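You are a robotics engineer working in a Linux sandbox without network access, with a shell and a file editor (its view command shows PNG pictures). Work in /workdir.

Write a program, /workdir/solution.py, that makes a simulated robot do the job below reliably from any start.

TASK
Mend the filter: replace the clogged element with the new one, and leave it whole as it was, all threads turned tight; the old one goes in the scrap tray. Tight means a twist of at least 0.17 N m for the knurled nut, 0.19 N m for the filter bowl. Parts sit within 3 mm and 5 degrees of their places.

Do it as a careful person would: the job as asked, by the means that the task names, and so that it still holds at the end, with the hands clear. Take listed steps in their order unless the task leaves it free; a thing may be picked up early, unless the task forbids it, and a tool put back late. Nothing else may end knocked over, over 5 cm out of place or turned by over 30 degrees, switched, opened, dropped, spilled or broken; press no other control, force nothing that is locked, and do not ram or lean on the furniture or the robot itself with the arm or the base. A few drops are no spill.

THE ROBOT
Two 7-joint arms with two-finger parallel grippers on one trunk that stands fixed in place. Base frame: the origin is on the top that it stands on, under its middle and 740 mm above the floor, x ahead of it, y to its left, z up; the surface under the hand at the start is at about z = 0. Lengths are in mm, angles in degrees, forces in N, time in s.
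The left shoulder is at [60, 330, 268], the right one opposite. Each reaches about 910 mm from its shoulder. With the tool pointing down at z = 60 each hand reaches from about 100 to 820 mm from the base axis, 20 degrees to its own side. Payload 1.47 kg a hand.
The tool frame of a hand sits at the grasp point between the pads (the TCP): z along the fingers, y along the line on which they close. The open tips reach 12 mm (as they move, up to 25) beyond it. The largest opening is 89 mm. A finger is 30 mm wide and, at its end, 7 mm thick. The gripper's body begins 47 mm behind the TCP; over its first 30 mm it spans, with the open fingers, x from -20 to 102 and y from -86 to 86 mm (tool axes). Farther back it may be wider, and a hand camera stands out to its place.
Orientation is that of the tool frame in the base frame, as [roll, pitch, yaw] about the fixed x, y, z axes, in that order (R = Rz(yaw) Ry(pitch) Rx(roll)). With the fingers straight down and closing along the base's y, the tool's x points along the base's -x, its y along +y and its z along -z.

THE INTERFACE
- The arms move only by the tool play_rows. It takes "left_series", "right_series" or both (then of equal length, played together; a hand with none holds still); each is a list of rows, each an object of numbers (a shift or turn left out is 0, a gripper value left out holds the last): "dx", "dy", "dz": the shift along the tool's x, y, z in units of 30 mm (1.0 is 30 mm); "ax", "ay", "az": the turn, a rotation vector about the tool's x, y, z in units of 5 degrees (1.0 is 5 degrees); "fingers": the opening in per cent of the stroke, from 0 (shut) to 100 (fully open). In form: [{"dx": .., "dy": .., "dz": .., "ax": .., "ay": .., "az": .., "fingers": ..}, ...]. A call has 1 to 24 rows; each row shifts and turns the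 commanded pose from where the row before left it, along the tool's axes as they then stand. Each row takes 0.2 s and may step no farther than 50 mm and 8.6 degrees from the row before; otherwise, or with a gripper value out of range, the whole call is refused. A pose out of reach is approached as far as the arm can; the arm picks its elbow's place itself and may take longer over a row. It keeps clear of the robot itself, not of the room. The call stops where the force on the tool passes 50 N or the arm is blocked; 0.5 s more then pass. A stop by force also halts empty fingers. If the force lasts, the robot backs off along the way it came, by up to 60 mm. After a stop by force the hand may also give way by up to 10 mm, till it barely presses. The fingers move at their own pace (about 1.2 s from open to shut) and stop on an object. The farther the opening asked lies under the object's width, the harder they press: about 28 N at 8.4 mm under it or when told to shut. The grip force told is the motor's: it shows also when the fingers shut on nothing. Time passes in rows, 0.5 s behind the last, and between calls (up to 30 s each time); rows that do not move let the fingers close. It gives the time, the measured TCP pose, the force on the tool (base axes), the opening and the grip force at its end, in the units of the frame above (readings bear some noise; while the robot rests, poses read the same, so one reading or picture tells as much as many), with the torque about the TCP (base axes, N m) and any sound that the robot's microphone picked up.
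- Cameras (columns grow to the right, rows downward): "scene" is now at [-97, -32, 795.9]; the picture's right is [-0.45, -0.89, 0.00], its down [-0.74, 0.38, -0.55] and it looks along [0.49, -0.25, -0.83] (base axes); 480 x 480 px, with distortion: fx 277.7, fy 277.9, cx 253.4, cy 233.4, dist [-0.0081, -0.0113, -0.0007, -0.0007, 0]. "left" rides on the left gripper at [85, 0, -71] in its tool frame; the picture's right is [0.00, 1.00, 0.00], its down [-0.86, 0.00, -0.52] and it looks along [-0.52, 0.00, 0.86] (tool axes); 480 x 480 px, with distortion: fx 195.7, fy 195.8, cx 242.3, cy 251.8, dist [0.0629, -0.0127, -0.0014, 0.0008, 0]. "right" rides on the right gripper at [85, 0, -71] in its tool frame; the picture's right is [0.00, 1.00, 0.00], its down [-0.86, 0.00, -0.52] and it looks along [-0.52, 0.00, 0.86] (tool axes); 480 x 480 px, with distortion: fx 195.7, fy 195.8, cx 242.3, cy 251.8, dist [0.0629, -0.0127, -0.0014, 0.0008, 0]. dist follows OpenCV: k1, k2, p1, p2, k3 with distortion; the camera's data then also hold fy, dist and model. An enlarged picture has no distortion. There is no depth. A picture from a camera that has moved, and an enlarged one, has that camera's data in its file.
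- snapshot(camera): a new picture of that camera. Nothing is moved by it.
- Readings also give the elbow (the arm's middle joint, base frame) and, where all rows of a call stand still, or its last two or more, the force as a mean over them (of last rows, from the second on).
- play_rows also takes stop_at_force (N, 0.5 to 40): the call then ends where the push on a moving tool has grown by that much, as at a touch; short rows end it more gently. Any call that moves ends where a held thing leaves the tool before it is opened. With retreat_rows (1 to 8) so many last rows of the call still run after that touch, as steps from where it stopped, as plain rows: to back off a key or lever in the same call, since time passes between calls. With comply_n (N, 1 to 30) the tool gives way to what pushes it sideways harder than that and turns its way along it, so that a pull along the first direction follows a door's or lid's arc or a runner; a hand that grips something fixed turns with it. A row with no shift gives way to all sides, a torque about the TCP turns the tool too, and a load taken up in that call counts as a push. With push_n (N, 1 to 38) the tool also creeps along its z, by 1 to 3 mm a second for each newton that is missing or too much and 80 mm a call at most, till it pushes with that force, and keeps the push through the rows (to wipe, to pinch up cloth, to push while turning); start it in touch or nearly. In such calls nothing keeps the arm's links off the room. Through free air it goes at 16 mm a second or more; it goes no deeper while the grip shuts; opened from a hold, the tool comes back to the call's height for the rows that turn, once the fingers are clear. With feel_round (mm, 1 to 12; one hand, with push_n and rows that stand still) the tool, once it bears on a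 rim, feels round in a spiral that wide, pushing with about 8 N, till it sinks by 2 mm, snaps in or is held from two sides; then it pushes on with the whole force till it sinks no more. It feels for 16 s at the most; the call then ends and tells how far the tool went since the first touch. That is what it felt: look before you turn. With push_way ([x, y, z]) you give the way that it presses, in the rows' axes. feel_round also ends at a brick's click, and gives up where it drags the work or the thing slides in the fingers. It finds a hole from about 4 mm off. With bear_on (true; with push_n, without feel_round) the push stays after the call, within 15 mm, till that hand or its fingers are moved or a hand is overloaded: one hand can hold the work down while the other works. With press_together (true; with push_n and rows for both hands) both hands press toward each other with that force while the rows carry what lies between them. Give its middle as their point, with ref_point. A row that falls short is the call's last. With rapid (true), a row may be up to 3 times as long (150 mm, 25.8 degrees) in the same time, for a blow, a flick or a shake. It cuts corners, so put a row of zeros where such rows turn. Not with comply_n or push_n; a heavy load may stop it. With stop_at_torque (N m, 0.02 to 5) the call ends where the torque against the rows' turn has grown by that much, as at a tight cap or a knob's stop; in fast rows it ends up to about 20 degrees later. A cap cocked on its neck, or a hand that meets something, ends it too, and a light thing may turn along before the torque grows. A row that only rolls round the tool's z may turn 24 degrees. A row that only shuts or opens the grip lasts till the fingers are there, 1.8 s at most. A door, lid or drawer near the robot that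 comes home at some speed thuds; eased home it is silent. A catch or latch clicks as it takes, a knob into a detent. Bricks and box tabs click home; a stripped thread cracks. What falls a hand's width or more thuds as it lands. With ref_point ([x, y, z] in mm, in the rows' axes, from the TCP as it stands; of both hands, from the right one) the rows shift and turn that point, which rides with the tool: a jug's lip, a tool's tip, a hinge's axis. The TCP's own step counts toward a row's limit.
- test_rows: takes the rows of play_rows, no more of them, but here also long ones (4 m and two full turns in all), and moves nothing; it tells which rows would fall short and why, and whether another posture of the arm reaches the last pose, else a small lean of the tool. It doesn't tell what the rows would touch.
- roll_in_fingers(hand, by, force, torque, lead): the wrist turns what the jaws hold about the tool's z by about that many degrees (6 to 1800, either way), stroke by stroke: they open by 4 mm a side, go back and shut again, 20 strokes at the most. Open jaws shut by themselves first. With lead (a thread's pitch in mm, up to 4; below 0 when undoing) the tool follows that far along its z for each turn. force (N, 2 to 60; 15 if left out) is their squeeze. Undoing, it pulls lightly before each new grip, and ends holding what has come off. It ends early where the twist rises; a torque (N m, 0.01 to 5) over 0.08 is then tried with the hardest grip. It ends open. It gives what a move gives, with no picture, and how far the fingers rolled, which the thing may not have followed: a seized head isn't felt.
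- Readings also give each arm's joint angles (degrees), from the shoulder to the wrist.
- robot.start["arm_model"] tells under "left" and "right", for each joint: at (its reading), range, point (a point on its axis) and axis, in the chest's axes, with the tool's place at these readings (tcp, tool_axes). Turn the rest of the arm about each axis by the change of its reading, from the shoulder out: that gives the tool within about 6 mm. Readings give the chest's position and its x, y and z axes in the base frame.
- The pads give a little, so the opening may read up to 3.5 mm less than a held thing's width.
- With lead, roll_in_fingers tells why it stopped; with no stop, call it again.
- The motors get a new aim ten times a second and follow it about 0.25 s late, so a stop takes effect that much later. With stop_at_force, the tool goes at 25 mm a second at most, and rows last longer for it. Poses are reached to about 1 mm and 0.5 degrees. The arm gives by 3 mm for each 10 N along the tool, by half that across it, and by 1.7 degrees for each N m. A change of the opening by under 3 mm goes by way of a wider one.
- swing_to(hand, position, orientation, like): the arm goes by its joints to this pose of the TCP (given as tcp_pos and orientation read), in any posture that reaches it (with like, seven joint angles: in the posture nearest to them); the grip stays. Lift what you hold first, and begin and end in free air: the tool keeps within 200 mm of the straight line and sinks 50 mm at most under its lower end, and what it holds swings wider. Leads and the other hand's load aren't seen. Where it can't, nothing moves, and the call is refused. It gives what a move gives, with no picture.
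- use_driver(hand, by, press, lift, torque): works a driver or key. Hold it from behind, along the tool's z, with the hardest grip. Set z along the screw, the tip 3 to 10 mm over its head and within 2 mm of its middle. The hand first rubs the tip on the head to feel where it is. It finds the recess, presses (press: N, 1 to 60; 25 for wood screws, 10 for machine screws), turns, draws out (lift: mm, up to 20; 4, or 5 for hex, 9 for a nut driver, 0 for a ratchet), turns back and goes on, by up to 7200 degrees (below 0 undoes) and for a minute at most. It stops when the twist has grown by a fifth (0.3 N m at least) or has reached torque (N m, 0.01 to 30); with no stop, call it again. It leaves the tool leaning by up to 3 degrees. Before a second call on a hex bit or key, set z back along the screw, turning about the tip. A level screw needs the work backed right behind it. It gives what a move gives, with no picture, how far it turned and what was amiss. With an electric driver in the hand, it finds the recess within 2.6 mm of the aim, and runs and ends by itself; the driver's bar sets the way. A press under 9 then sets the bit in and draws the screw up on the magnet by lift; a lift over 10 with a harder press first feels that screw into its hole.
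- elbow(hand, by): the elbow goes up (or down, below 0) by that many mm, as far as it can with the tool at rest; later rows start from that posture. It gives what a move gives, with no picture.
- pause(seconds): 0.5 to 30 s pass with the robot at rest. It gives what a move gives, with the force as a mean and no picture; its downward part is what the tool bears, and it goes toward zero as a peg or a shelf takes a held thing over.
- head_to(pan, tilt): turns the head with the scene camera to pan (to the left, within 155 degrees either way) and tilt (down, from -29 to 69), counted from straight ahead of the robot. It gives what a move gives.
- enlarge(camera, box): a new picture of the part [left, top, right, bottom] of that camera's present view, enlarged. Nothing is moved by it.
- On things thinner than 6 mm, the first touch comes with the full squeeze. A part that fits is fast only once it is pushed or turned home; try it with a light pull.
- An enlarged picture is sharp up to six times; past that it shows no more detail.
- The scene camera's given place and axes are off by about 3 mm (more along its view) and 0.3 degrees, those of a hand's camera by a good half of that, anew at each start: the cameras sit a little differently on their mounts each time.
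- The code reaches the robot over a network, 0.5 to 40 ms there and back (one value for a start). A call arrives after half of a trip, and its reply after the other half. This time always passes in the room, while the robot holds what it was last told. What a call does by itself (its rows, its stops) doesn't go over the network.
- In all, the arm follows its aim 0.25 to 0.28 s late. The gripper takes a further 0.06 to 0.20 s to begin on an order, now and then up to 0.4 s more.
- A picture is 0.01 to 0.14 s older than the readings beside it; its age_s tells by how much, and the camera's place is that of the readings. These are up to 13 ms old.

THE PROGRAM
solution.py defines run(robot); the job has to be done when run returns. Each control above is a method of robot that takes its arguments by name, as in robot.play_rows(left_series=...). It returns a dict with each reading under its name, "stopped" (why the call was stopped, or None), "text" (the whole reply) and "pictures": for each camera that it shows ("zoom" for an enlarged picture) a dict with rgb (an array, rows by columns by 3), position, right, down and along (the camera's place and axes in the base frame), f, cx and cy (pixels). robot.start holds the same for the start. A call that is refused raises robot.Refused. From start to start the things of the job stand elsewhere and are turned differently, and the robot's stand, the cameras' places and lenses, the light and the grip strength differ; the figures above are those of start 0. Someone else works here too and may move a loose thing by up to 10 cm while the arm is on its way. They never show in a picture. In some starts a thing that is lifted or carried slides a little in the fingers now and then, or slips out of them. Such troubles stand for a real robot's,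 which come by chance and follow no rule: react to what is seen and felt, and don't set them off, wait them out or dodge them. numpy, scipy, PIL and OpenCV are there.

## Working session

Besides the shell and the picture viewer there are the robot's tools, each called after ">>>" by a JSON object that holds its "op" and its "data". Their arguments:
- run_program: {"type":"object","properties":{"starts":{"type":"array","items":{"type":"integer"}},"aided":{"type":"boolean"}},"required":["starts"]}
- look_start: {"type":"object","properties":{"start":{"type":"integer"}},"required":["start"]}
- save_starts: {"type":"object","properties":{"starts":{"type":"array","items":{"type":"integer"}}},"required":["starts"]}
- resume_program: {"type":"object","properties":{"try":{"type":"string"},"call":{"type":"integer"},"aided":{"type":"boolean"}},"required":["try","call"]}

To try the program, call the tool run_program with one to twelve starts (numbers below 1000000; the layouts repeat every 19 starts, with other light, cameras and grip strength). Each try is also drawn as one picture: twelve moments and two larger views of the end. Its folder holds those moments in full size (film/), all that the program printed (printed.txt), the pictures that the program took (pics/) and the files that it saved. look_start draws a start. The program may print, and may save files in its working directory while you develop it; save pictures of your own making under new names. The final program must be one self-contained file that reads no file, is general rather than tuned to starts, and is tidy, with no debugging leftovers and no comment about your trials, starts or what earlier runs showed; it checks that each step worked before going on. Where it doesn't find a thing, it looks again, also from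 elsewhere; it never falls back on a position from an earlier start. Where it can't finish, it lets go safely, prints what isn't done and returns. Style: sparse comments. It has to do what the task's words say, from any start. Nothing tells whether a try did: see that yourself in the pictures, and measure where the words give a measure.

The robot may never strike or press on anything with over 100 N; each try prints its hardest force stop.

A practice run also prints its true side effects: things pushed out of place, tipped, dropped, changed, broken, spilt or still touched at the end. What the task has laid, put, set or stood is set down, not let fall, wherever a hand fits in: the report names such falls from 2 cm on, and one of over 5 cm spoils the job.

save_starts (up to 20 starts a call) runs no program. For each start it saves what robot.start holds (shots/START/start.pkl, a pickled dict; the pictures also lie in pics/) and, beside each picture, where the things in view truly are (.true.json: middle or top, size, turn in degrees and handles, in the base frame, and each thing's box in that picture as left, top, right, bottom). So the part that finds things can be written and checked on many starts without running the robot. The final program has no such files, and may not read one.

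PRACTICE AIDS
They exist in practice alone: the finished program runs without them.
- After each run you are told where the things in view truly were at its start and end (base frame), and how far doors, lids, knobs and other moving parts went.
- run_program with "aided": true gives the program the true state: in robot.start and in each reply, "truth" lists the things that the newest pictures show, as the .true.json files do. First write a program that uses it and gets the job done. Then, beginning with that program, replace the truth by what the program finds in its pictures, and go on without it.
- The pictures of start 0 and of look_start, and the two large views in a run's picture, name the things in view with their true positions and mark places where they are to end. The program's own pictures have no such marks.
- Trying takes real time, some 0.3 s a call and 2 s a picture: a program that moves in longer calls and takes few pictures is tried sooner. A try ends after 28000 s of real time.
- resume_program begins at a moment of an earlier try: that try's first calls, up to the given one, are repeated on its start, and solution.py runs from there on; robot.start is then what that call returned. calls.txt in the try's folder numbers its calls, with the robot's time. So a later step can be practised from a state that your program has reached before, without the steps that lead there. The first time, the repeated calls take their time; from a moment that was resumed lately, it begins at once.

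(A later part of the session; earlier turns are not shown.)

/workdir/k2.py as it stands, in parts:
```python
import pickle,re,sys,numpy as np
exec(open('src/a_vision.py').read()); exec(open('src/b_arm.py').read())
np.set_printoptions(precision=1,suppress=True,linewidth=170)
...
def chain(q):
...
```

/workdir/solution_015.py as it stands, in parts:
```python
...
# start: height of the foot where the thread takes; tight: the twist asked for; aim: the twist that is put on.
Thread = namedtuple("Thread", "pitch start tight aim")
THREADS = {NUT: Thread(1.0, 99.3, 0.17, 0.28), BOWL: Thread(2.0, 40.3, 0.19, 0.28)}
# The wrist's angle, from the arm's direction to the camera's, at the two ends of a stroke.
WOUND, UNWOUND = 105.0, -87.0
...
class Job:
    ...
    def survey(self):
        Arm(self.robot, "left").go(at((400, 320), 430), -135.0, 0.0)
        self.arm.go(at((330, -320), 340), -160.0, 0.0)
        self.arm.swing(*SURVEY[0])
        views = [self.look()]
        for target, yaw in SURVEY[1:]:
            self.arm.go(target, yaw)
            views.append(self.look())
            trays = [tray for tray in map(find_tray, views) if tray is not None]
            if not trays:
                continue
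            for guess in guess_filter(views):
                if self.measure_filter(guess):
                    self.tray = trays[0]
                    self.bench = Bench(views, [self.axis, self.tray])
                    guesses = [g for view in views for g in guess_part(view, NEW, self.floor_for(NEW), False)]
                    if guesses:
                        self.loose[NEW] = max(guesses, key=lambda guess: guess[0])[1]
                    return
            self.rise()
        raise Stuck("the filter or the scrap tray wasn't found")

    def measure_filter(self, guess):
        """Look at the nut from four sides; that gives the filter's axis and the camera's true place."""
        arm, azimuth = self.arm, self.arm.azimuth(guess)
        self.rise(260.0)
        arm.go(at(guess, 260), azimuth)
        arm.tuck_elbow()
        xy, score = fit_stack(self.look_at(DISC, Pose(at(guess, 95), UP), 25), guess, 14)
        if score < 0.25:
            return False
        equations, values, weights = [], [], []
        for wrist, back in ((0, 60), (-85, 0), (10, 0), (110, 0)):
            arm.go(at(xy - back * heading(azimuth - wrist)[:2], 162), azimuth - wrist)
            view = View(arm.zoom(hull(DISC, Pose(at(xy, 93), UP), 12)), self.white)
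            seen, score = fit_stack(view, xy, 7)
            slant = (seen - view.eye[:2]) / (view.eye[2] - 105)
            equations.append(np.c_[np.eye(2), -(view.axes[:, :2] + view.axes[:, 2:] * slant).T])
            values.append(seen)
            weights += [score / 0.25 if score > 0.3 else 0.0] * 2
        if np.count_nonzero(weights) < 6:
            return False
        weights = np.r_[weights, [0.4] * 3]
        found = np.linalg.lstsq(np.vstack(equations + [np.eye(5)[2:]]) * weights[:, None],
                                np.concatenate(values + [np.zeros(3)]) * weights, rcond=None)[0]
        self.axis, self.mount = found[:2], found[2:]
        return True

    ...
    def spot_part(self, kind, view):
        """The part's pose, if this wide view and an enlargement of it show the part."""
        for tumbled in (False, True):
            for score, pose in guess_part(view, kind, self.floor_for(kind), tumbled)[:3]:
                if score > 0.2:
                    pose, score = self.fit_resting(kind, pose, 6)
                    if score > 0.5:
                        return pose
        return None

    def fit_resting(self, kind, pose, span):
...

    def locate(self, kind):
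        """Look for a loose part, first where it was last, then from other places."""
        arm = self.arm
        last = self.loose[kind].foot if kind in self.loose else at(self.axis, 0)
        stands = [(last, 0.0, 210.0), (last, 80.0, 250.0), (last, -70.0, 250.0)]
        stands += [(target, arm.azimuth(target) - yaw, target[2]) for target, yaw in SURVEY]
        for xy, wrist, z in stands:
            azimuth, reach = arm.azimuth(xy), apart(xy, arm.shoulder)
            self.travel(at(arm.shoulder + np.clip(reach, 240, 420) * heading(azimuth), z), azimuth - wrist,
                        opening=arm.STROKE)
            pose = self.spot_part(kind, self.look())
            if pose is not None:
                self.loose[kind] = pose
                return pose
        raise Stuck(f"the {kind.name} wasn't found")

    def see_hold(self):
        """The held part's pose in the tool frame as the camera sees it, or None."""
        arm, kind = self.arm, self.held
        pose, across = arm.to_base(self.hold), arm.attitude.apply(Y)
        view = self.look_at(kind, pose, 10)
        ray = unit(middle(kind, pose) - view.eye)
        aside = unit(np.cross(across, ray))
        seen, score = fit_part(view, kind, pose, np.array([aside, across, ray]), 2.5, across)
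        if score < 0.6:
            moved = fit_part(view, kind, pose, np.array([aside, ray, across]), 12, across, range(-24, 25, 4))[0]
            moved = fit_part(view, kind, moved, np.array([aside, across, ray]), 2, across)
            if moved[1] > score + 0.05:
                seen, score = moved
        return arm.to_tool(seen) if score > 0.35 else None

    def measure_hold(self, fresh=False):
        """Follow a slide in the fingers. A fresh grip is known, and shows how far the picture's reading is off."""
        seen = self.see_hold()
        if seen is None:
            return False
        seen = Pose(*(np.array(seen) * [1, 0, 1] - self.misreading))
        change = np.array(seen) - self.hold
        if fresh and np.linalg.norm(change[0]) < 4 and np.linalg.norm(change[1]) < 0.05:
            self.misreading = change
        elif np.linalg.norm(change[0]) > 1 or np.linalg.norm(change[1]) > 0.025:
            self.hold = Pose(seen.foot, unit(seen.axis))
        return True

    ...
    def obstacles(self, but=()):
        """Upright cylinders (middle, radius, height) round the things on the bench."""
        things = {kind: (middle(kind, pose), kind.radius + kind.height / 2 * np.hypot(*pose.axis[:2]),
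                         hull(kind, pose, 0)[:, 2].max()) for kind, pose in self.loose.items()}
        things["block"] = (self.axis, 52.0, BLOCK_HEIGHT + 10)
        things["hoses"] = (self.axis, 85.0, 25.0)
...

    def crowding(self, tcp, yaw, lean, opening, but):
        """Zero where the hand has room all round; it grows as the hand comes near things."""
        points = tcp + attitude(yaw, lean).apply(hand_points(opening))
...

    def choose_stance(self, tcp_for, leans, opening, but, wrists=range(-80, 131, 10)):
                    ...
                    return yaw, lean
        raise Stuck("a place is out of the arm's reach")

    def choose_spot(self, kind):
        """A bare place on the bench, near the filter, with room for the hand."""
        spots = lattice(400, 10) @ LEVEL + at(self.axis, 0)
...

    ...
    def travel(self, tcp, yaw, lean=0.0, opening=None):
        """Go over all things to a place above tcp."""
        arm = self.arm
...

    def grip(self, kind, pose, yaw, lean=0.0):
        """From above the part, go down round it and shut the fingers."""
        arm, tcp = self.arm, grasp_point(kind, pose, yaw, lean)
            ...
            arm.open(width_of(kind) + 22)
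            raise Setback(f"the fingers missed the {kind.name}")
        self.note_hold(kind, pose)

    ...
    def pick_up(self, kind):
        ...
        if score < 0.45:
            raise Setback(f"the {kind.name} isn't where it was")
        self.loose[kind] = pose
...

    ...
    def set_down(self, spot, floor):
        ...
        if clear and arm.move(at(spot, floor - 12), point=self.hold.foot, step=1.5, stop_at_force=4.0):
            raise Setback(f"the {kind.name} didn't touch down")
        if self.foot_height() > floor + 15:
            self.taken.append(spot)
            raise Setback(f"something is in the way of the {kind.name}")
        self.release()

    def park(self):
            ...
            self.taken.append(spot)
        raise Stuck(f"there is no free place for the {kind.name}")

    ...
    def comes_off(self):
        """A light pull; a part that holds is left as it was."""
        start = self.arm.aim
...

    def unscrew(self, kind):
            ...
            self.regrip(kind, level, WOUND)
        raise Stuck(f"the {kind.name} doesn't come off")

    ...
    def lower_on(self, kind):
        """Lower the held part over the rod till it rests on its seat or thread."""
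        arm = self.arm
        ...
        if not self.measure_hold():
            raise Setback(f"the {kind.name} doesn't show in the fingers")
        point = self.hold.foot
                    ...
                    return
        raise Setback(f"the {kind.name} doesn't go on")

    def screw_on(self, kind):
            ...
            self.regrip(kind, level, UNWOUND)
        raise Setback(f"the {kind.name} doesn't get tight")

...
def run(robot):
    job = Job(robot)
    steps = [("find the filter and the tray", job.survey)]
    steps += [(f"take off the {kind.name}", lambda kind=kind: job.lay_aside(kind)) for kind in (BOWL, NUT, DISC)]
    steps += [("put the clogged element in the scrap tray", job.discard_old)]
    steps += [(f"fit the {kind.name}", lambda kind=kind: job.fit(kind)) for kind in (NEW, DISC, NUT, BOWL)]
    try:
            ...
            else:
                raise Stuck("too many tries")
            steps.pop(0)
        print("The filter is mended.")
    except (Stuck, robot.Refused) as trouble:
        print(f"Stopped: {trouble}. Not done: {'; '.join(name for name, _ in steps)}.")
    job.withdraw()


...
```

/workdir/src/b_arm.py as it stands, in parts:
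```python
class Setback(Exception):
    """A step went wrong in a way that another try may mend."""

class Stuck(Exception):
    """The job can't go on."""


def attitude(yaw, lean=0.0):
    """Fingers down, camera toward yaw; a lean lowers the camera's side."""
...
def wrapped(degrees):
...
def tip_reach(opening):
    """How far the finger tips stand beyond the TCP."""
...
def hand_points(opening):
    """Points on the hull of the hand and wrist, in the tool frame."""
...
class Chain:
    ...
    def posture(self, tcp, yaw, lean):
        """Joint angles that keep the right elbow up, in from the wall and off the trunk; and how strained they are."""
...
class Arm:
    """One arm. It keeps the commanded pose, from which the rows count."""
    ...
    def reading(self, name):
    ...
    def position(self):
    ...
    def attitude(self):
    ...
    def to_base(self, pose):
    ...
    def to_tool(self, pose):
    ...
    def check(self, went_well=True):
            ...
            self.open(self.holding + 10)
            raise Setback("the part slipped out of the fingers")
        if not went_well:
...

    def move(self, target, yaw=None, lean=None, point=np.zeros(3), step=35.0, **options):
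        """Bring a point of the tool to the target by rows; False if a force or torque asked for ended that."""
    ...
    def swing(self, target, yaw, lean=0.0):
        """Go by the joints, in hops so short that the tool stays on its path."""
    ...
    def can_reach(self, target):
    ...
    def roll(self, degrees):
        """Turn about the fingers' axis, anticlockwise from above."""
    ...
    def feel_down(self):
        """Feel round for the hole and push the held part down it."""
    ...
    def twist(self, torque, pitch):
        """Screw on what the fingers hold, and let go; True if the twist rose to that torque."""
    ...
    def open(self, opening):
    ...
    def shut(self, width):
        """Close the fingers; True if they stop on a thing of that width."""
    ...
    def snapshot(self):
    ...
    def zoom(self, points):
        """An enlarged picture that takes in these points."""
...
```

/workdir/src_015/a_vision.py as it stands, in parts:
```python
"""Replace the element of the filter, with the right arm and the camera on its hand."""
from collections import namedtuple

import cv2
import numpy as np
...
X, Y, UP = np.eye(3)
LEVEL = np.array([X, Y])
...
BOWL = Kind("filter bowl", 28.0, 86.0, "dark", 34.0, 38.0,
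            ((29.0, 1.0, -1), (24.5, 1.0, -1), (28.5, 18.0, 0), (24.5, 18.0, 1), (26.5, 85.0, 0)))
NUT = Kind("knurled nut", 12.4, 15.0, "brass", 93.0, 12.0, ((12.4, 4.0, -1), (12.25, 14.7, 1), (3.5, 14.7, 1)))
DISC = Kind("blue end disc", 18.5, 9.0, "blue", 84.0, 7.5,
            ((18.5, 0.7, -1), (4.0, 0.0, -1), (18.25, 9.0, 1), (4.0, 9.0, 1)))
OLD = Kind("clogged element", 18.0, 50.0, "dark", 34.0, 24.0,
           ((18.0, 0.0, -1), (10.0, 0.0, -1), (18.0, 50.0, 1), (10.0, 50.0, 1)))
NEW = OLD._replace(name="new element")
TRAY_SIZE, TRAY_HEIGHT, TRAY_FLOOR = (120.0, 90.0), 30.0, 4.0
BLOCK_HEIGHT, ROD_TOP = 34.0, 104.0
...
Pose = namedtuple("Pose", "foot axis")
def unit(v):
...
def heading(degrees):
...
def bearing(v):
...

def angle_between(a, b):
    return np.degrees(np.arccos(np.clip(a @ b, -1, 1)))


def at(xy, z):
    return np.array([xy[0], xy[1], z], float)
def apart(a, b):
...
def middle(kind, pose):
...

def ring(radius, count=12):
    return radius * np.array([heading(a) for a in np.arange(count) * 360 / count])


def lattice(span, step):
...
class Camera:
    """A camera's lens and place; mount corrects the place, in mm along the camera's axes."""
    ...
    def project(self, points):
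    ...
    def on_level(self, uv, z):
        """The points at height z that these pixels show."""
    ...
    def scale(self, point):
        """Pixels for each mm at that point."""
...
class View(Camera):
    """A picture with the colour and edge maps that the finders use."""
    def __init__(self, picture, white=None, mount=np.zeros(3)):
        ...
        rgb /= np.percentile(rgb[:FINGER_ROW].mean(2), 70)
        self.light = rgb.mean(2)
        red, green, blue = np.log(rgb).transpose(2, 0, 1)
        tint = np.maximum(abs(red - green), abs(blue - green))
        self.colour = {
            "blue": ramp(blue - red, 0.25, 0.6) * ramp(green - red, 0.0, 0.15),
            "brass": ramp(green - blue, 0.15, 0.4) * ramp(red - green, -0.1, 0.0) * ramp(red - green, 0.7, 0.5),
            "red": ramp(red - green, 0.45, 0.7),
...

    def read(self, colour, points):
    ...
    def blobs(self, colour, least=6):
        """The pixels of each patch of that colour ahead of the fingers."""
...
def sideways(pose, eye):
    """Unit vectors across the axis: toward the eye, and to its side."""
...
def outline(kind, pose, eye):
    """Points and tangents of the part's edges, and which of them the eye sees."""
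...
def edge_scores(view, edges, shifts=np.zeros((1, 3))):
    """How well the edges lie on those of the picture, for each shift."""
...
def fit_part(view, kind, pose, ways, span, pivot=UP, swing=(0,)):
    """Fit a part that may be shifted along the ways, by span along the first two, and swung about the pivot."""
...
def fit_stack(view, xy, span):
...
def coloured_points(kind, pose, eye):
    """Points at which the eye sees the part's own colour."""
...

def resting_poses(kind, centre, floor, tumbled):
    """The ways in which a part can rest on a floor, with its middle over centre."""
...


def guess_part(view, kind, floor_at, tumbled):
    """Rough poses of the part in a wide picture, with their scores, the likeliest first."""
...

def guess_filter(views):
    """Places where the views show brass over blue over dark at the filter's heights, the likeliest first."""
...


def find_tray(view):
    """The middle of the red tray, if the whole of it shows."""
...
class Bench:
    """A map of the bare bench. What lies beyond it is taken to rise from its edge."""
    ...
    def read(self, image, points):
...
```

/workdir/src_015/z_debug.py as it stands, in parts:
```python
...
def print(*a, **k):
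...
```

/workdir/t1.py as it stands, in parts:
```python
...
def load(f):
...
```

```bash
cd /workdir && cat > src/c_job.py <<'EOF'


# start: height of the foot where the thread takes; tight: the twist that the job asks for.
Thread = namedtuple("Thread", "pitch start tight")
THREADS = {NUT: Thread(1.0, 99.3, 0.17), BOWL: Thread(2.0, 40.3, 0.19)}
# The wrist's angle, from the arm's direction to the camera's, at the two ends of a stroke.
WOUND, UNWOUND = 105.0, -87.0
WRISTS, LEANS = range(-80, 131, 10), (0, 10, 20, 30)
# Between these two leans the hand tips a part by a quarter turn.
TIP_FROM, TIP_TO = 30.0, -60.0
CRUISE = 122.0
FILTER = ("block", "hoses", "stack")
SURVEY = ((at((330, -290), 330), -10.0), (at((300, -110), 330), 20.0),
          (at((290, -400), 330), -10.0), (at((340, 20), 330), 30.0))


def hull(kind, pose, margin):
    toward, side = sideways(pose, pose.foot + [1.0, 2.0, 3.0])
    circle = ring(kind.radius + margin)[:, :2] @ np.array([toward, side])
    return np.vstack([pose.foot + circle + h * pose.axis for h in (-margin / 2, kind.height + margin / 2)])


def width_of(kind):
    return 2 * kind.radius


def is_lying(pose):
    return abs(pose.axis[2]) < 0.7


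def grasp_point(kind, pose, yaw, lean):
    """The TCP for a grip across the part, with the pads clear of what it rests on."""
    if is_lying(pose):
        above = max(kind.radius, 19.0) - kind.radius
    else:
        depth = kind.bite if kind.height > 20 else kind.bite - 15 * abs(np.sin(np.radians(lean)))
        above = kind.height / 2 - depth + 10
    pad = middle(kind, pose) + above * UP
    return pad - (tip_reach(width_of(kind)) - 10) * attitude(yaw, lean).apply(UP)


class Job:
    def __init__(self, robot):
        self.robot = robot
        self.arm = Arm(robot, "right")
        self.white, self.mount = None, np.zeros(3)
        self.axis = self.tray = self.bench = None
        # The poses of the parts on the bench, and the heights of those on the filter.
        self.loose = {}
        self.fitted = {kind: kind.seat for kind in (OLD, DISC, NUT, BOWL)}
        # The part last gripped, and its pose in the tool frame.
        self.held = self.hold = self.misreading = None
        self.taken = []

    # Looking

    def look(self):
        view = View(self.arm.snapshot(), self.white, self.mount)
        self.white = view.white
        return view

    def look_at(self, kind, pose, margin):
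        return View(self.arm.zoom(hull(kind, pose, margin)), self.white, self.mount)

    def survey(self):
        left, aside = Arm(self.robot, "left"), at((400, 320), 430)
        left.move(aside, left.yaw + left.azimuth(aside) - left.azimuth(left.aim), 0.0)
        self.rise(320.0)
        self.arm.swing(SURVEY[0][0], self.arm.yaw + 20)
        views = []
        for target, yaw in SURVEY:
            self.rise(260.0)
            self.arm.swing(target, yaw)
            views.append(self.look())
            trays = [tray for tray in map(find_tray, views) if tray is not None]
            if len(views) > 1 and trays and any(map(self.measure_filter, guess_filter(views))):
                self.tray = trays[0]
                self.bench = Bench(views, [self.axis, self.tray])
                guesses = [guess for view in views for guess in guess_part(view, NEW, self.floor_at, False)]
                if guesses:
                    self.loose[NEW] = max(guesses, key=lambda guess: guess[0])[1]
                return
        raise Stuck("the filter or the scrap tray wasn't found")

    def measure_filter(self, guess):
        """Look at the nut from four sides; that gives the filter's axis and the camera's true place."""
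        arm, azimuth = self.arm, self.arm.azimuth(guess)
        self.rise(260.0)
        arm.swing(at(guess, 260), azimuth)
        xy, score = fit_stack(self.look_at(DISC, Pose(at(guess, 95), UP), 25), guess, 14)
        if score < 0.25:
            return False
        equations, values, weights = [], [], []
        for wrist, back in ((-85, 0), (10, 0), (95, 60), (110, 0)):
            arm.swing(at(xy - back * heading(azimuth - wrist)[:2], 165), azimuth - wrist)
            view = View(arm.zoom(hull(DISC, Pose(at(xy, 93), UP), 12)), self.white)
            seen, score = fit_stack(view, xy, 7)
            slant = (seen - view.eye[:2]) / (view.eye[2] - 105)
            equations.append(np.c_[np.eye(2), -(view.axes[:, :2] + view.axes[:, 2:] * slant).T])
            values.append(seen)
            weights += [score / 0.25 if score > 0.3 else 0.0] * 2
        if np.count_nonzero(weights) < 6:
            return False
        weights = np.r_[weights, [0.4] * 3]
        found = np.linalg.lstsq(np.vstack(equations + [np.eye(5)[2:]]) * weights[:, None],
                                np.concatenate(values + [np.zeros(3)]) * weights, rcond=None)[0]
        self.axis, self.mount = found[:2], found[2:]
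        return True

    def floor_at(self, xy):
        """The height on which a loose part would rest there, or None where it can't be."""
        if self.bench.read(self.bench.beyond, xy) > 70 or apart(xy, self.axis) < 45:
            return None
        return TRAY_FLOOR if apart(xy, self.tray) < 55 else 0.0

    def spot_part(self, kind, view):
        """The part's pose, if this wide view and an enlargement of it show the part."""
        guesses = [guess for tumbled in (False, True) for guess in guess_part(view, kind, self.floor_at, tumbled)[:3]]
        for score, guess in sorted(guesses, key=lambda guess: -guess[0]):
            if score > 0.2:
                pose, score = fit_resting(self.look_at(kind, guess, 14), kind, guess, 6)
                if score > 0.5:
                    return pose
        return None

    def find_on_rod(self, kind):
        """Look whether the part is on the filter, and note at what height."""
        arm, start = self.arm, Pose(at(self.axis, kind.seat + 6), UP)
        for wrist in (10, 100, -70):
            self.travel(at(self.axis, 170), arm.azimuth(self.axis) - wrist, 0.0, arm.STROKE)
            view = self.look_at(kind, start, 14)
            pose, score = fit_part(view, kind, start, np.array([UP, sideways(start, view.eye)[1]]), 9)
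            if score > 0.42 and apart(pose.foot, self.axis) < 3 and looks_like(view, kind, pose):
                self.fitted[kind] = max(pose.foot[2], kind.seat)
                self.loose.pop(kind, None)
                return True
        return False

    def locate(self, kind):
        """Look for a part, first where it was last, then from other places."""
        arm = self.arm
        last = middle(kind, self.loose[kind]) if kind in self.loose else at(self.axis, 0)
        if kind in self.loose and apart(last, self.axis) < 20 and self.find_on_rod(kind):
            return
        azimuth = np.clip(arm.azimuth(last), -25, 55)
        near = arm.shoulder + np.clip(apart(last, arm.shoulder), 280, 420) * heading(azimuth)
        stands = [(at(near, z), azimuth - wrist) for wrist, z in ((0, 215), (80, 250), (-70, 250))]
        for target, yaw in stands + list(SURVEY):
            self.travel(target, yaw, 0.0, arm.STROKE)
            pose = self.spot_part(kind, self.look())
            if pose is not None:
                self.loose[kind] = pose
                return
        if not self.find_on_rod(kind):
            raise Stuck(f"the {kind.name} wasn't found")

    def locate_tray(self):
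        arm = self.arm
        for wrist, back in ((0, 70), (80, 80), (-70, 80), (0, 0), (110, 130), (-80, 130)):
            yaw = arm.azimuth(self.tray) - wrist
            stand = at(self.tray, 0) - back * heading(yaw)
            reach = np.clip(apart(stand, arm.shoulder), 240, 450)
            self.travel(at(arm.shoulder + reach * heading(max(arm.azimuth(stand), -35)), 270), yaw, 0.0)
            tray = find_tray(self.look())
            if tray is not None:
                self.tray = tray
                return
        raise Stuck("the scrap tray wasn't found")

    def see_hold(self):
        """The held part's pose in the tool frame as the camera sees it, or None."""
        arm, kind = self.arm, self.held
        pose, across = arm.to_base(self.hold), arm.attitude.apply(Y)
        view = self.look_at(kind, pose, 10)
        ray = unit(middle(kind, pose) - view.eye)
        aside = unit(np.cross(across, ray))
        seen, score = fit_part(view, kind, pose, np.array([aside, across, ray]), 2.5, across)
        if score < 0.6:
            moved = fit_part(view, kind, pose, np.array([aside, ray, across]), 12, across, range(-24, 25, 4))[0]
            moved = fit_part(view, kind, moved, np.array([aside, across, ray]), 2, across)
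            if moved[1] > score + 0.05:
                seen, score = moved
        return arm.to_tool(seen) if score > 0.35 else None

    def measure_hold(self, fresh=False):
        """Follow a slide in the fingers. A fresh grip is known, and shows how far the picture's reading is off."""
        seen = self.see_hold()
        if seen is None:
            return False
        seen = Pose(*(np.array(seen) * [1, 0, 1] - self.misreading))
        change = np.array(seen) - self.hold
        if fresh and np.linalg.norm(change[0]) < 4 and np.linalg.norm(change[1]) < 0.05:
            self.misreading = change
        elif np.linalg.norm(change[0]) > 1.5 or np.linalg.norm(change[1]) > 0.035:
            self.hold = Pose(seen.foot, unit(seen.axis))
        return True

    # Planning

    def obstacles(self, but):
        """Upright cylinders (middle, radius, height) round the things on the bench."""
        things = {kind: (middle(kind, pose), kind.radius + kind.height / 2 * np.hypot(*pose.axis[:2]),
                         hull(kind, pose, 0)[:, 2].max()) for kind, pose in self.loose.items()}
        things["block"] = (self.axis, 52.0, BLOCK_HEIGHT + 10)
        things["hoses"] = (self.axis, 85.0, 25.0)
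        things["stack"] = (self.axis, 28.0, 120.0) if BOWL in self.fitted else (self.axis, 18.0, 108.0)
        things["tray"] = (self.tray, 70.0, TRAY_HEIGHT)
        return [thing for name, thing in things.items() if name not in but]

    def crowding(self, tcp, yaw, lean, opening, things):
        """Zero where the hand has room all round; it grows as the hand comes near things."""
        points = tcp + attitude(yaw, lean).apply(hand_points(opening))
        gaps = [np.maximum(apart(points, xy) - radius, points[:, 2] - height).min() for xy, radius, height in things]
        beyond = self.bench.read(self.bench.beyond, points)
        gaps.append(np.where(beyond > 0, (points[:, 2] - 1.5 * beyond) / 1.8, 99).min())
        return (np.maximum(22 - np.array(gaps), 0) ** 2).sum()

    def strain(self, tcp, yaw, lean):
        return sum(40 * self.arm.chain.posture(place, yaw, lean)[1] ** 2 for place in (tcp, at(tcp, 170)))

    def stances(self, xy, leans, wrists=WRISTS):
        """Yaws and leans for work at a place, each with a cost."""
        azimuth = self.arm.azimuth(xy)
        return [(0.2 * abs(wrist - 10) + 3 * abs(lean - leans[0]), azimuth - wrist, lean)
                for lean in leans for wrist in wrists]

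    def grips(self, kind, pose):
        """The stances for gripping a loose part; those from which it can be stood up cost least."""
        if is_lying(pose):
            azimuth, found = self.arm.azimuth(pose.foot), []
            for way in (1, -1):
                wrist = wrapped(azimuth - bearing(way * pose.axis))
                tips = kind is not OLD and (way > 0 or kind is NEW)
                found += [(300 * (kind is not OLD) + 3 * lean - 390 * (tips and lean == TIP_FROM), azimuth - wrist, lean)
                          for lean in LEANS if -125 < wrist < 150]
            return found
        if pose.axis[2] < 0:
            return self.stances(pose.foot, [TIP_FROM]) + [(300 + cost, *rest) for cost, *rest in
                                                          self.stances(pose.foot, LEANS[:-1])]
        return self.stances(pose.foot, [lean for lean in LEANS if lean >= self.least_lean(kind)])

    def least_lean(self, kind):
        """The old element is gripped with the lean that the arm needs to reach down into the tray."""
        if kind is not OLD:
            return 0
        return min(LEANS, key=lambda lean: 3 * lean + self.strain(at(self.tray, 40), self.arm.azimuth(self.tray), lean))

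    def choose_spot(self, kind):
        """A bare place on the bench, near the filter, with room for the hand."""
        spots = lattice(400, 10) @ LEVEL + at(self.axis, 0)
        reach = apart(spots, self.arm.shoulder)
        cost = apart(spots, self.axis) + 20 * np.maximum(kind.radius + 30 - self.bench.read(self.bench.room, spots), 0)
        cost += 5 * (np.maximum(300 - reach, 0) + np.maximum(reach - 460, 0) + np.maximum(170 - spots[:, 0], 0))
        cost += 5 * np.maximum(self.axis[1] + 60 - spots[:, 1], 0)
        cost += 0.5 * self.bench.read(self.bench.beyond, spots[:, None] + ring(110)).mean(1)
        others = [(self.axis, 230 if kind is BOWL else 140), (self.tray, 130)] + [(xy, 70) for xy in self.taken]
        others += [(pose.foot, 125 if BOWL in (kind, other) else 80) for other, pose in self.loose.items()
                   if other is not kind]
        for xy, distance in others:
            cost += 6 * np.maximum(distance - apart(spots, xy), 0)
        return spots[np.argmin(cost)]

    # Moving

    def cruise(self, lean):
        """The TCP's height at which the hand and its load pass over all things."""
        points = hand_points(0.0)
        if self.arm.holding:
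            points = np.vstack([points, hull(self.held, self.hold, 0)])
        return CRUISE + 12 * (BOWL in self.fitted) - attitude(0, lean).apply(points)[:, 2].min()

    def rise(self, z):
        if self.arm.aim[2] < z - 2:
            self.arm.move(at(self.arm.aim, z), step=20.0)

    def travel(self, tcp, yaw, lean, opening=None):
        """Go over all things to a place above tcp."""
        arm = self.arm
        z = max(map(self.cruise, np.linspace(arm.lean, lean, 5)))
        self.rise(z)
        if opening and abs(opening - arm.reading("opening")) > 3:
            arm.open(opening)
        arm.swing(at(tcp, max(z, tcp[2])), yaw, lean)

    def approach(self, tcp_for, stances, opening, but):
        """Travel over a place, in the stance within reach that leaves hand and arm most room."""
        things, best = self.obstacles(but), []
        for cost, yaw, lean in sorted((cost + self.crowding(tcp_for(yaw, lean), yaw, lean, opening, things), yaw, lean)
                                      for cost, yaw, lean in stances):
            if len(best) < 3 or cost < best[2][0]:
                best = sorted(best + [(cost + self.strain(tcp_for(yaw, lean), yaw, lean), yaw, lean)])
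        for _, yaw, lean in best[:3]:
            try:
                self.travel(tcp_for(yaw, lean), yaw, lean, None if self.arm.holding else opening)
            except self.robot.Refused:
                continue
            if self.arm.can_reach(tcp_for(yaw, lean)):
                return
        raise Stuck("a place is out of the arm's reach")

    def sink(self, target, kind):
        if not self.arm.move(target, step=5.0, stop_at_force=8.0):
            raise Setback(f"the hand met something at the {kind.name}")

    def grip(self, kind, pose):
        """From above the part, go down round it and shut the fingers."""
        arm = self.arm
        self.sink(grasp_point(kind, pose, arm.yaw, arm.lean), kind)
        if not arm.shut(width_of(kind)):
            arm.open(width_of(kind) + 22)
            raise Setback(f"the fingers missed the {kind.name}")
        foot, axis = arm.to_tool(pose)
        self.held, self.hold = kind, Pose(foot * [1, 0, 1], unit(axis * [1, 0, 1]))
        self.misreading = np.zeros((2, 3))

    def pick_up(self, kind):
        arm, pose = self.arm, self.loose[kind]
        self.approach(lambda yaw, lean: grasp_point(kind, pose, yaw, lean), self.grips(kind, pose),
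                      width_of(kind) + 22, [kind])
        self.sink(grasp_point(kind, pose, arm.yaw, arm.lean) + (kind.bite + 25) * UP, kind)
        seen, score = fit_resting(self.look_at(kind, pose, 13), kind, pose, 7)
        if score < 0.45 or abs(seen.axis @ pose.axis) < 0.99:
            raise Setback(f"the {kind.name} isn't where it was")
        self.loose[kind] = seen
        arm.move(at(grasp_point(kind, seen, arm.yaw, arm.lean), arm.aim[2]))
        self.grip(kind, seen)
        self.measure_hold(fresh=True)

    def release(self):
        self.arm.open(width_of(self.held) + 18)
        self.arm.move(self.arm.aim + (self.held.bite + 12) * UP, step=12.0)

    def upright_lean(self):
        return np.degrees(np.arctan2(-self.hold.axis[0], -self.hold.axis[2]))

    def resting_lean(self, near):
        """The nearest lean at which the held part stands or lies level."""
        return near + (self.upright_lean() - near + 45) % 90 - 45

    def underside(self):
        return hull(self.held, self.arm.to_base(self.hold), 0)[:, 2].min()

    def over(self, spot, floor, yaw, lean):
        """The TCP at which the held part rests on a floor, with its middle over a spot."""
        turn = attitude(yaw, lean)
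        return at(spot - turn.apply(middle(self.held, self.hold))[:len(spot)],
                  floor - turn.apply(hull(self.held, self.hold, 0))[:, 2].min())

    def carry_over(self, spot, floor, lean, but, wrists=WRISTS):
        self.approach(lambda yaw, lean: self.over(spot, floor + 3, yaw, lean), self.stances(spot, [lean], wrists),
                      width_of(self.held) + 18, but)

    def set_down(self, spot, floor):
        arm, kind = self.arm, self.held
        for height, step in ((30, 5.0), (-15, 1.5)):
            self.measure_hold()
            lean = self.resting_lean(arm.lean)
            if abs(lean - arm.lean) > 1:
                arm.move(at(self.over(spot, floor, arm.yaw, lean), arm.aim[2]), lean=lean)
            if not arm.move(self.over(spot, floor + height, arm.yaw, arm.lean), step=step, stop_at_force=4.0):
                break
        else:
            raise Setback(f"the {kind.name} didn't touch down")
        self.measure_hold()
        if self.underside() > floor + 12:
            self.taken.append(spot)
            raise Setback(f"something is in the way of the {kind.name}")
        self.release()

    def park(self):
        """Set the held part down on a bare spot; a tumbled one is tipped toward upright, or turned for a better grip."""
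        arm, kind = self.arm, self.held
        lean, wrists = self.resting_lean(arm.lean), WRISTS
        tumble = wrapped(lean - self.upright_lean())
        if abs(tumble) > 45 and lean > TIP_FROM - 6 and (abs(tumble + 90) > 45 or kind is NEW):
            lean -= TIP_FROM - TIP_TO
        elif 45 < abs(tumble) < 135:
            wrists = (-80, -70, 100, 110)
        patch = np.vstack([ring(radius, 16) for radius in np.linspace(4, kind.radius + 12, 5)])
        for _ in range(4):
            spot = self.choose_spot(kind)
            yaw = arm.azimuth(spot) - 50
            self.travel(spot - 55 * heading(yaw), yaw, max(arm.lean, 0.0))
            if self.look().read("plain", spot + patch).mean() > 0.85:
                self.carry_over(spot, 0.0, lean, [kind], wrists)
                return self.set_down(spot, 0.0)
            self.taken.append(spot)
        raise Stuck(f"there is no free place for the {kind.name}")

    # Working on the filter

    def foot_height(self):
        return self.arm.to_base(self.hold).foot[2]

    def grip_on_filter(self, kind, stances):
        pose = Pose(at(self.axis, self.fitted[kind]), UP)
        self.approach(lambda yaw, lean: grasp_point(kind, pose, yaw, lean), stances, width_of(kind) + 22, FILTER)
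        self.grip(kind, pose)

    def regrip(self, kind, wrist):
        """Let go, turn the wrist back and grip the part again."""
        arm, pose = self.arm, Pose(at(self.axis, self.fitted[kind]), UP)
        arm.open(width_of(kind) + 12)
        arm.move(grasp_point(kind, pose, arm.yaw, 0.0), lean=0.0)
        arm.roll(arm.azimuth(self.axis) - wrist - arm.yaw)
        self.grip(kind, pose)

    def comes_off(self):
        """A light pull; a part that holds is left as it was."""
        start = self.arm.aim
        if self.arm.move(start + 6 * UP, step=2.0, stop_at_force=6.0):
            return True
        self.arm.move(start)
        return False

    def unscrew(self, kind):
        thread = THREADS[kind]
        self.grip_on_filter(kind, self.stances(self.axis, [0.0], [WOUND]))
        for _ in range(30):
            self.arm.roll(WOUND - UNWOUND)
            self.fitted[kind] = min(self.fitted[kind] + thread.pitch * (WOUND - UNWOUND) / 360, thread.start)
            if self.fitted[kind] > kind.seat + 3 and self.comes_off():
                return
            self.regrip(kind, WOUND)
        raise Stuck(f"the {kind.name} doesn't come off")

    def take_off(self, kind):
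        if kind in THREADS:
            self.unscrew(kind)
        else:
            self.grip_on_filter(kind, self.stances(self.axis, [self.least_lean(kind)], range(-30, 61, 10)))
        self.measure_hold(fresh=True)
        del self.fitted[kind]
        self.loose[kind] = Pose(at(self.axis, 0), UP)
        self.arm.move(self.arm.aim + (ROD_TOP + 8 - self.foot_height()) * UP, step=10.0)

    def lower_on(self, kind):
        """Lower the held part over the rod till it rests on its seat or thread."""
        arm = self.arm
        rest = THREADS[kind].start if kind in THREADS else kind.seat
        if not self.measure_hold():
            raise Setback(f"the {kind.name} doesn't show in the fingers")
        arm.move(at(self.axis, CRUISE - 10), lean=self.upright_lean(), point=self.hold.foot)
        if rest < 60:
            arm.move(at(self.axis, rest + 22), point=self.hold.foot, step=5.0, stop_at_force=4.0)
        for slack in (1.0, 2.2, 2.2):
            self.measure_hold()
            arm.move(at(self.axis, self.foot_height() + 1), lean=self.upright_lean(), point=self.hold.foot)
            arm.move(at(self.axis, rest - 8), point=self.hold.foot, step=1.5, stop_at_force=4.0)
            self.measure_hold()
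            if self.foot_height() < rest + slack:
                return
            arm.feel_down()
            if self.foot_height() < rest + 2.2:
                return
        raise Setback(f"the {kind.name} doesn't go on")

    def screw_on(self, kind):
        arm, thread = self.arm, THREADS[kind]
        self.hold = arm.to_tool(Pose(at(self.axis, self.foot_height()), UP))
        margin = 1.5
        for _ in range(30):
            start, yaw = arm.yaw, arm.azimuth(self.axis) - WOUND
            level = max(self.fitted[kind] - thread.pitch * (start - yaw) / 360 - 0.5, kind.seat)
            free = arm.move(at(self.axis, level), yaw, point=self.hold.foot, stop_at_torque=0.12)
            self.fitted[kind] = max(self.fitted[kind] - thread.pitch * (start - arm.yaw) / 360, kind.seat)
            if not free:
                self.regrip(kind, -20.0)
                if arm.twist(margin * thread.tight, thread.pitch):
                    return
                margin = max(margin - 0.07, 1.15)
            self.regrip(kind, UNWOUND)
        raise Setback(f"the {kind.name} doesn't get tight")

    def put_on(self, kind):
        self.carry_over(self.axis, kind.seat, self.upright_lean(), [kind, *FILTER],
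                        [UNWOUND] if kind in THREADS else WRISTS)
        self.lower_on(kind)
        del self.loose[kind]
        self.fitted[kind] = THREADS[kind].start if kind in THREADS else kind.seat
        if kind in THREADS:
            self.screw_on(kind)
        self.release()
        if not self.find_on_rod(kind):
            del self.fitted[kind]
            raise Setback(f"the {kind.name} isn't on the filter")
        if self.fitted[kind] > kind.seat + 3.5:
            raise Setback(f"the {kind.name} sits too high")
        self.fitted[kind] = kind.seat

    # The steps

    def take(self, kind):
        if kind not in self.fitted:
            self.locate(kind)
        if kind in self.fitted:
            self.take_off(kind)
        else:
            self.pick_up(kind)

    def lay_aside(self, kind):
        if not self.arm.holding:
            self.take(kind)
        self.park()

    def discard_old(self):
        if not self.arm.holding:
            self.locate_tray()
            self.take(OLD)
        spot = self.tray
        self.carry_over(spot, TRAY_FLOOR, self.resting_lean(self.arm.lean), [OLD, "tray"])
        self.set_down(spot, TRAY_FLOOR)
        self.locate_tray()
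        if apart(spot, self.tray) > 35:
            raise Setback("the scrap tray has been moved")

    def fit(self, kind):
        for _ in range(6):
            if self.arm.holding:
                self.park()
            self.take(kind)
            if abs(self.upright_lean()) < (7 if kind in THREADS else 40):
                return self.put_on(kind)
        raise Stuck(f"the {kind.name} can't be stood up")

    def attempt(self, step):
        for _ in range(12):
            try:
                return step()
            except Setback as setback:
                print(f"Trying again: {setback}.")
                if self.arm.holding and self.held in self.fitted:
                    self.arm.open(width_of(self.held) + 18)
        raise Stuck("too many tries")

    def withdraw(self):
        """Put down what the hand holds, and lift the hand clear."""
        for step in [self.park] * bool(self.arm.holding) + [lambda: self.rise(240.0)]:
            try:
                self.attempt(step)
            except (Stuck, self.robot.Refused) as trouble:
                print(f"The hand may not be clear: {trouble}.")


def run(robot):
    job = Job(robot)
    steps = [("find the filter and the tray", job.survey)]
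    steps += [(f"take off the {kind.name}", partial(job.lay_aside, kind)) for kind in (BOWL, NUT, DISC)]
    steps += [("put the clogged element in the scrap tray", job.discard_old)]
    steps += [(f"fit the {kind.name}", partial(job.fit, kind)) for kind in (NEW, DISC, NUT, BOWL)]
    try:
        while steps:
            job.attempt(steps[0][1])
            steps.pop(0)
        print("The filter is mended.")
    except (Stuck, robot.Refused) as trouble:
        print(f"Stopped: {trouble}. Not done: {'; '.join(name for name, _ in steps)}.")
    job.withdraw()
EOF
```

```text
(no output)
```

```bash
cd /workdir && python - <<'EOF'
import re
p='src/a_vision.py'; s=open(p).read()
s=s.replace("from collections import namedtuple\n","from collections import namedtuple\nfrom functools import partial\n")
old=s[s.index("def resting_poses("):s.index("def guess_filter(")]
new='''def looks_like(view, kind, pose):
    """Whether the colours are the part's own; the two elements differ in the shade of their pleats."""
    own = coloured_points(kind, pose, view.eye)
    if kind in (OLD, NEW):
        front = ring(1, 36)[np.arange(-4, 5), :2] @ np.array(sideways(pose, view.eye))
        walls = [pose.foot + np.vstack([radius * front + h * pose.axis for h in heights])
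                 for radius, heights in ((17, range(10, 41, 5)), (-10, range(30, 45, 3)))]
        pleats = max(np.median(view.read("light", wall)) for wall in walls)
        if (pleats > 1.5 * np.median(view.read("light", own))) != (kind is NEW):
            return False
    return view.read(kind.colour, own).mean() > 0.25


def fit_resting(view, kind, pose, span):
    pose, score = fit_part(view, kind, pose, LEVEL, span, UP, range(-9, 10, 3) if is_lying(pose) else (0,))
    return pose, score * looks_like(view, kind, pose)


def resting_poses(kind, centre, floor):
    """A part with its middle over centre: upright, lying every way, and upside down where that differs."""
    sided = kind in (BOWL, NUT)
    lying = [Pose(at(centre, floor + kind.radius) - kind.height / 2 * heading(a), heading(a))
             for a in range(0, 360 if sided else 180, 12)]
    return [[Pose(at(centre, floor), UP)], lying] + [[Pose(at(centre, floor + kind.height), -UP)]] * sided


def guess_part(view, kind, floor_at):
    """Rough poses of the part in a wide picture, with their scores, the likeliest first."""
    def best_shift(pose):
        colour = view.read(kind.colour, coloured_points(kind, pose, view.eye) + steps[:, None]).mean(1)
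        likely = np.argsort(-colour)[:150]
        scores = edge_scores(view, outline(kind, pose, view.eye), steps[likely]) * np.minimum(2 * colour[likely], 1)
        return Pose(pose.foot + steps[likely[np.argmax(scores)]], pose.axis), scores.max()

    guesses = []
    for patch in view.blobs(kind.colour):
        centre = view.on_level(patch.mean(0), min(kind.height / 2, 25))[0]
        area = len(patch) / (view.scale(centre) * 2 * kind.radius) ** 2
        if 0.05 < area < 5 and floor_at(centre) is not None:
            steps = lattice(4 + min(kind.height, 60) * 0.6, max(1.5, 1.5 / view.scale(centre))) @ LEVEL
            guesses += [max(map(best_shift, poses), key=score_of)
                        for poses in resting_poses(kind, centre, floor_at(centre))]
    return sorted(guesses, key=score_of, reverse=True)


'''
s=s.replace(old,new)
s=s.replace('''def ring(radius''','''def is_lying(pose):
    return abs(pose.axis[2]) < 0.7


def score_of(fit):
    return fit[1]


def ring(radius''')
s=s.replace('''        self.colour = {
''','''        self.colour = {
            "light": light,
''').replace("self.light = rgb.mean(2)","light = rgb.mean(2)").replace("self.light","light")
s=s.replace('''def angle_between(a, b):
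    return np.degrees(np.arccos(np.clip(a @ b, -1, 1)))


''','')
open(p,'w').write(s)

p='src/c_job.py'; s=open(p).read()
def rep(a,b):
    global s
    assert s.count(a)==1,(a,s.count(a)); s=s.replace(a,b)
rep(s[s.index("def is_lying"):s.index("class Job")],'''def grasp_point(kind, pose, yaw, lean):
    """The TCP for a grip across the part, with the pads' corners clear of what it rests on."""
    centre, tilt = middle(kind, pose), np.radians(abs(lean))
    half = kind.radius if is_lying(pose) else kind.height / 2
    above = max(0 if is_lying(pose) else half - kind.bite + 10, 1.5 - half + 10 * np.cos(tilt) + 15 * np.sin(tilt))
    return centre + above * UP - (tip_reach(width_of(kind)) - 10) * attitude(yaw, lean).apply(UP)


''')
rep('''        self.arm = Arm(robot, "right")
''','''        self.arm, self.idle_arm = Arm(robot, "right"), Arm(robot, "left")
''')
rep('''left, aside = Arm(self.robot, "left"), at((400, 320), 430)''','''left, aside = self.idle_arm, at((400, 320), 430)''')
rep('''                guesses = [guess for view in views for guess in guess_part(view, NEW, self.floor_at, False)]
                if guesses:
                    self.loose[NEW] = max(guesses, key=lambda guess: guess[0])[1]
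''','''                guesses = [guess for view in views for guess in guess_part(view, NEW, self.floor_at)]
                if guesses:
                    self.loose[NEW] = max(guesses, key=score_of)[0]
''')
rep(s[s.index("        guesses = [guess for tumbled"):s.index("    def find_on_rod")],'''        guesses = [pose for pose, score in guess_part(view, kind, self.floor_at) if score > 0.2]
        while guesses:
            close, centre = self.look_at(kind, guesses[0], 22), middle(kind, guesses[0])
            pose, score = max((fit_resting(close, kind, guess, 6) for guess in guesses
                               if apart(middle(kind, guess), centre) < 30), key=score_of)
            if score > 0.5:
                return pose
            guesses = [guess for guess in guesses if apart(middle(kind, guess), centre) >= 30]
        return None

''')
rep('''        if not self.arm.move(target, step=5.0, stop_at_force=8.0):
''','''        if not self.arm.move(target, step=5.0, stop_at_force=8.0) and self.arm.position[2] > target[2] + 3:
''')
rep('''            raise Setback(f"something is in the way of the {kind.name}")
''','''            raise Setback(f"something is in the way of the {kind.name}")
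        self.loose[kind] = arm.to_base(self.hold)
''')
rep('''            self.locate_tray()
            self.take(OLD)
        spot = self.tray''','''            self.take(OLD)
        lean = self.resting_lean(self.arm.lean)
        self.locate_tray()
        spot = self.tray''')
rep("self.carry_over(spot, TRAY_FLOOR, self.resting_lean(self.arm.lean), [OLD","self.carry_over(spot, TRAY_FLOOR, lean, [OLD")
rep('''                if self.arm.holding and self.held in self.fitted:
                    self.arm.open(width_of(self.held) + 18)
''','''                if self.held in self.fitted and self.arm.holding:
                    self.arm.open(width_of(self.held) + 18)
                elif self.held not in self.fitted and isinstance(setback, Slip):
                    self.loose[self.held] = Pose(at(self.arm.to_base(self.hold).foot, 0), UP)
''')
open(p,'w').write(s)
p='src/b_arm.py'; s=open(p).read()
rep('''class Stuck(''','''class Slip(Setback):
    """The held part is gone."""


class Stuck(''')
rep('raise Setback("the part slipped out','raise Slip("the part slipped out')
open(p,'w').write(s)
EOF
cat > t5.py <<'EOF'
import pickle,glob,sys
exec(open('src/a_vision.py').read())
np.set_printoptions(precision=2,suppress=True,linewidth=170)
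res={'new element':[], 'clogged element':[]}
for d in sorted(glob.glob('runs/01[345]_*')):
    white=None
    for f in sorted(glob.glob(d+'/p*.pkl')):
        r=pickle.load(open(f,'rb')); name,pic=list(r['pictures'].items())[0]
        if name!='zoom':
            if white is None: white=View(pic).white
            continue
        if white is None: continue
        T={t['name']:t for t in r['truth'] if 'centre' in t}
        for kind in (OLD,NEW):
            t=T.get(kind.name)
            if not t or t['tilt']>3: continue
            pose=Pose(np.array(t['centre'])-25*UP,UP); cam=Camera(pic)
            uv=cam.project(np.array([pose.foot,pose.foot+50*UP]))
            if not (np.isfinite(uv).all() and (uv>60).all() and (uv<420).all()): continue
            if any(n in T and apart(T[n]['centre'],t['centre'])<5 for n in ('blue end disc','filter bowl')): continue
            view=View(pic,white); pose,sc=fit_part(view,kind,pose,LEVEL,4)
            own = coloured_points(kind, pose, view.eye)
            front = ring(1, 36)[np.arange(-4, 5), :2] @ np.array(sideways(pose, view.eye))
            walls = [pose.foot + np.vstack([radius * front + h * pose.axis for h in heights]) for radius, heights in ((17, range(10, 41, 5)), (-10, range(30, 45, 3)))]
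            cap=np.median(view.read("light", own))
            res[kind.name].append((d[5:],round(sc,2),*[round(float(np.median(view.read("light", w))/cap),2) for w in walls],round(float(cap),2),round(float(view.read('dark',own).mean()),2)))
for k,v in res.items():
    print(k,len(v)); a=np.array([x[1:] for x in v]); a=a[a[:,0]>0.4]; m=a[:,1:3].max(1)
    print(' ratio pct',np.percentile(m,[0,5,25,50,75,95,100]),'cap',np.percentile(a[:,3],[0,50,100]),'dark',np.percentile(a[:,4],[0,5,50]))
EOF
python t5.py
```

```text
new element 65
 ratio pct [0.95 1.29 1.44 1.81 2.27 2.83 3.19] cap [0.17 0.29 0.4 ] dark [0.74 0.92 1.  ]
clogged element 16
 ratio pct [0.66 0.69 0.72 0.73 0.77 0.84 0.87] cap [0.19 0.23 0.39] dark [1. 1. 1.]
```

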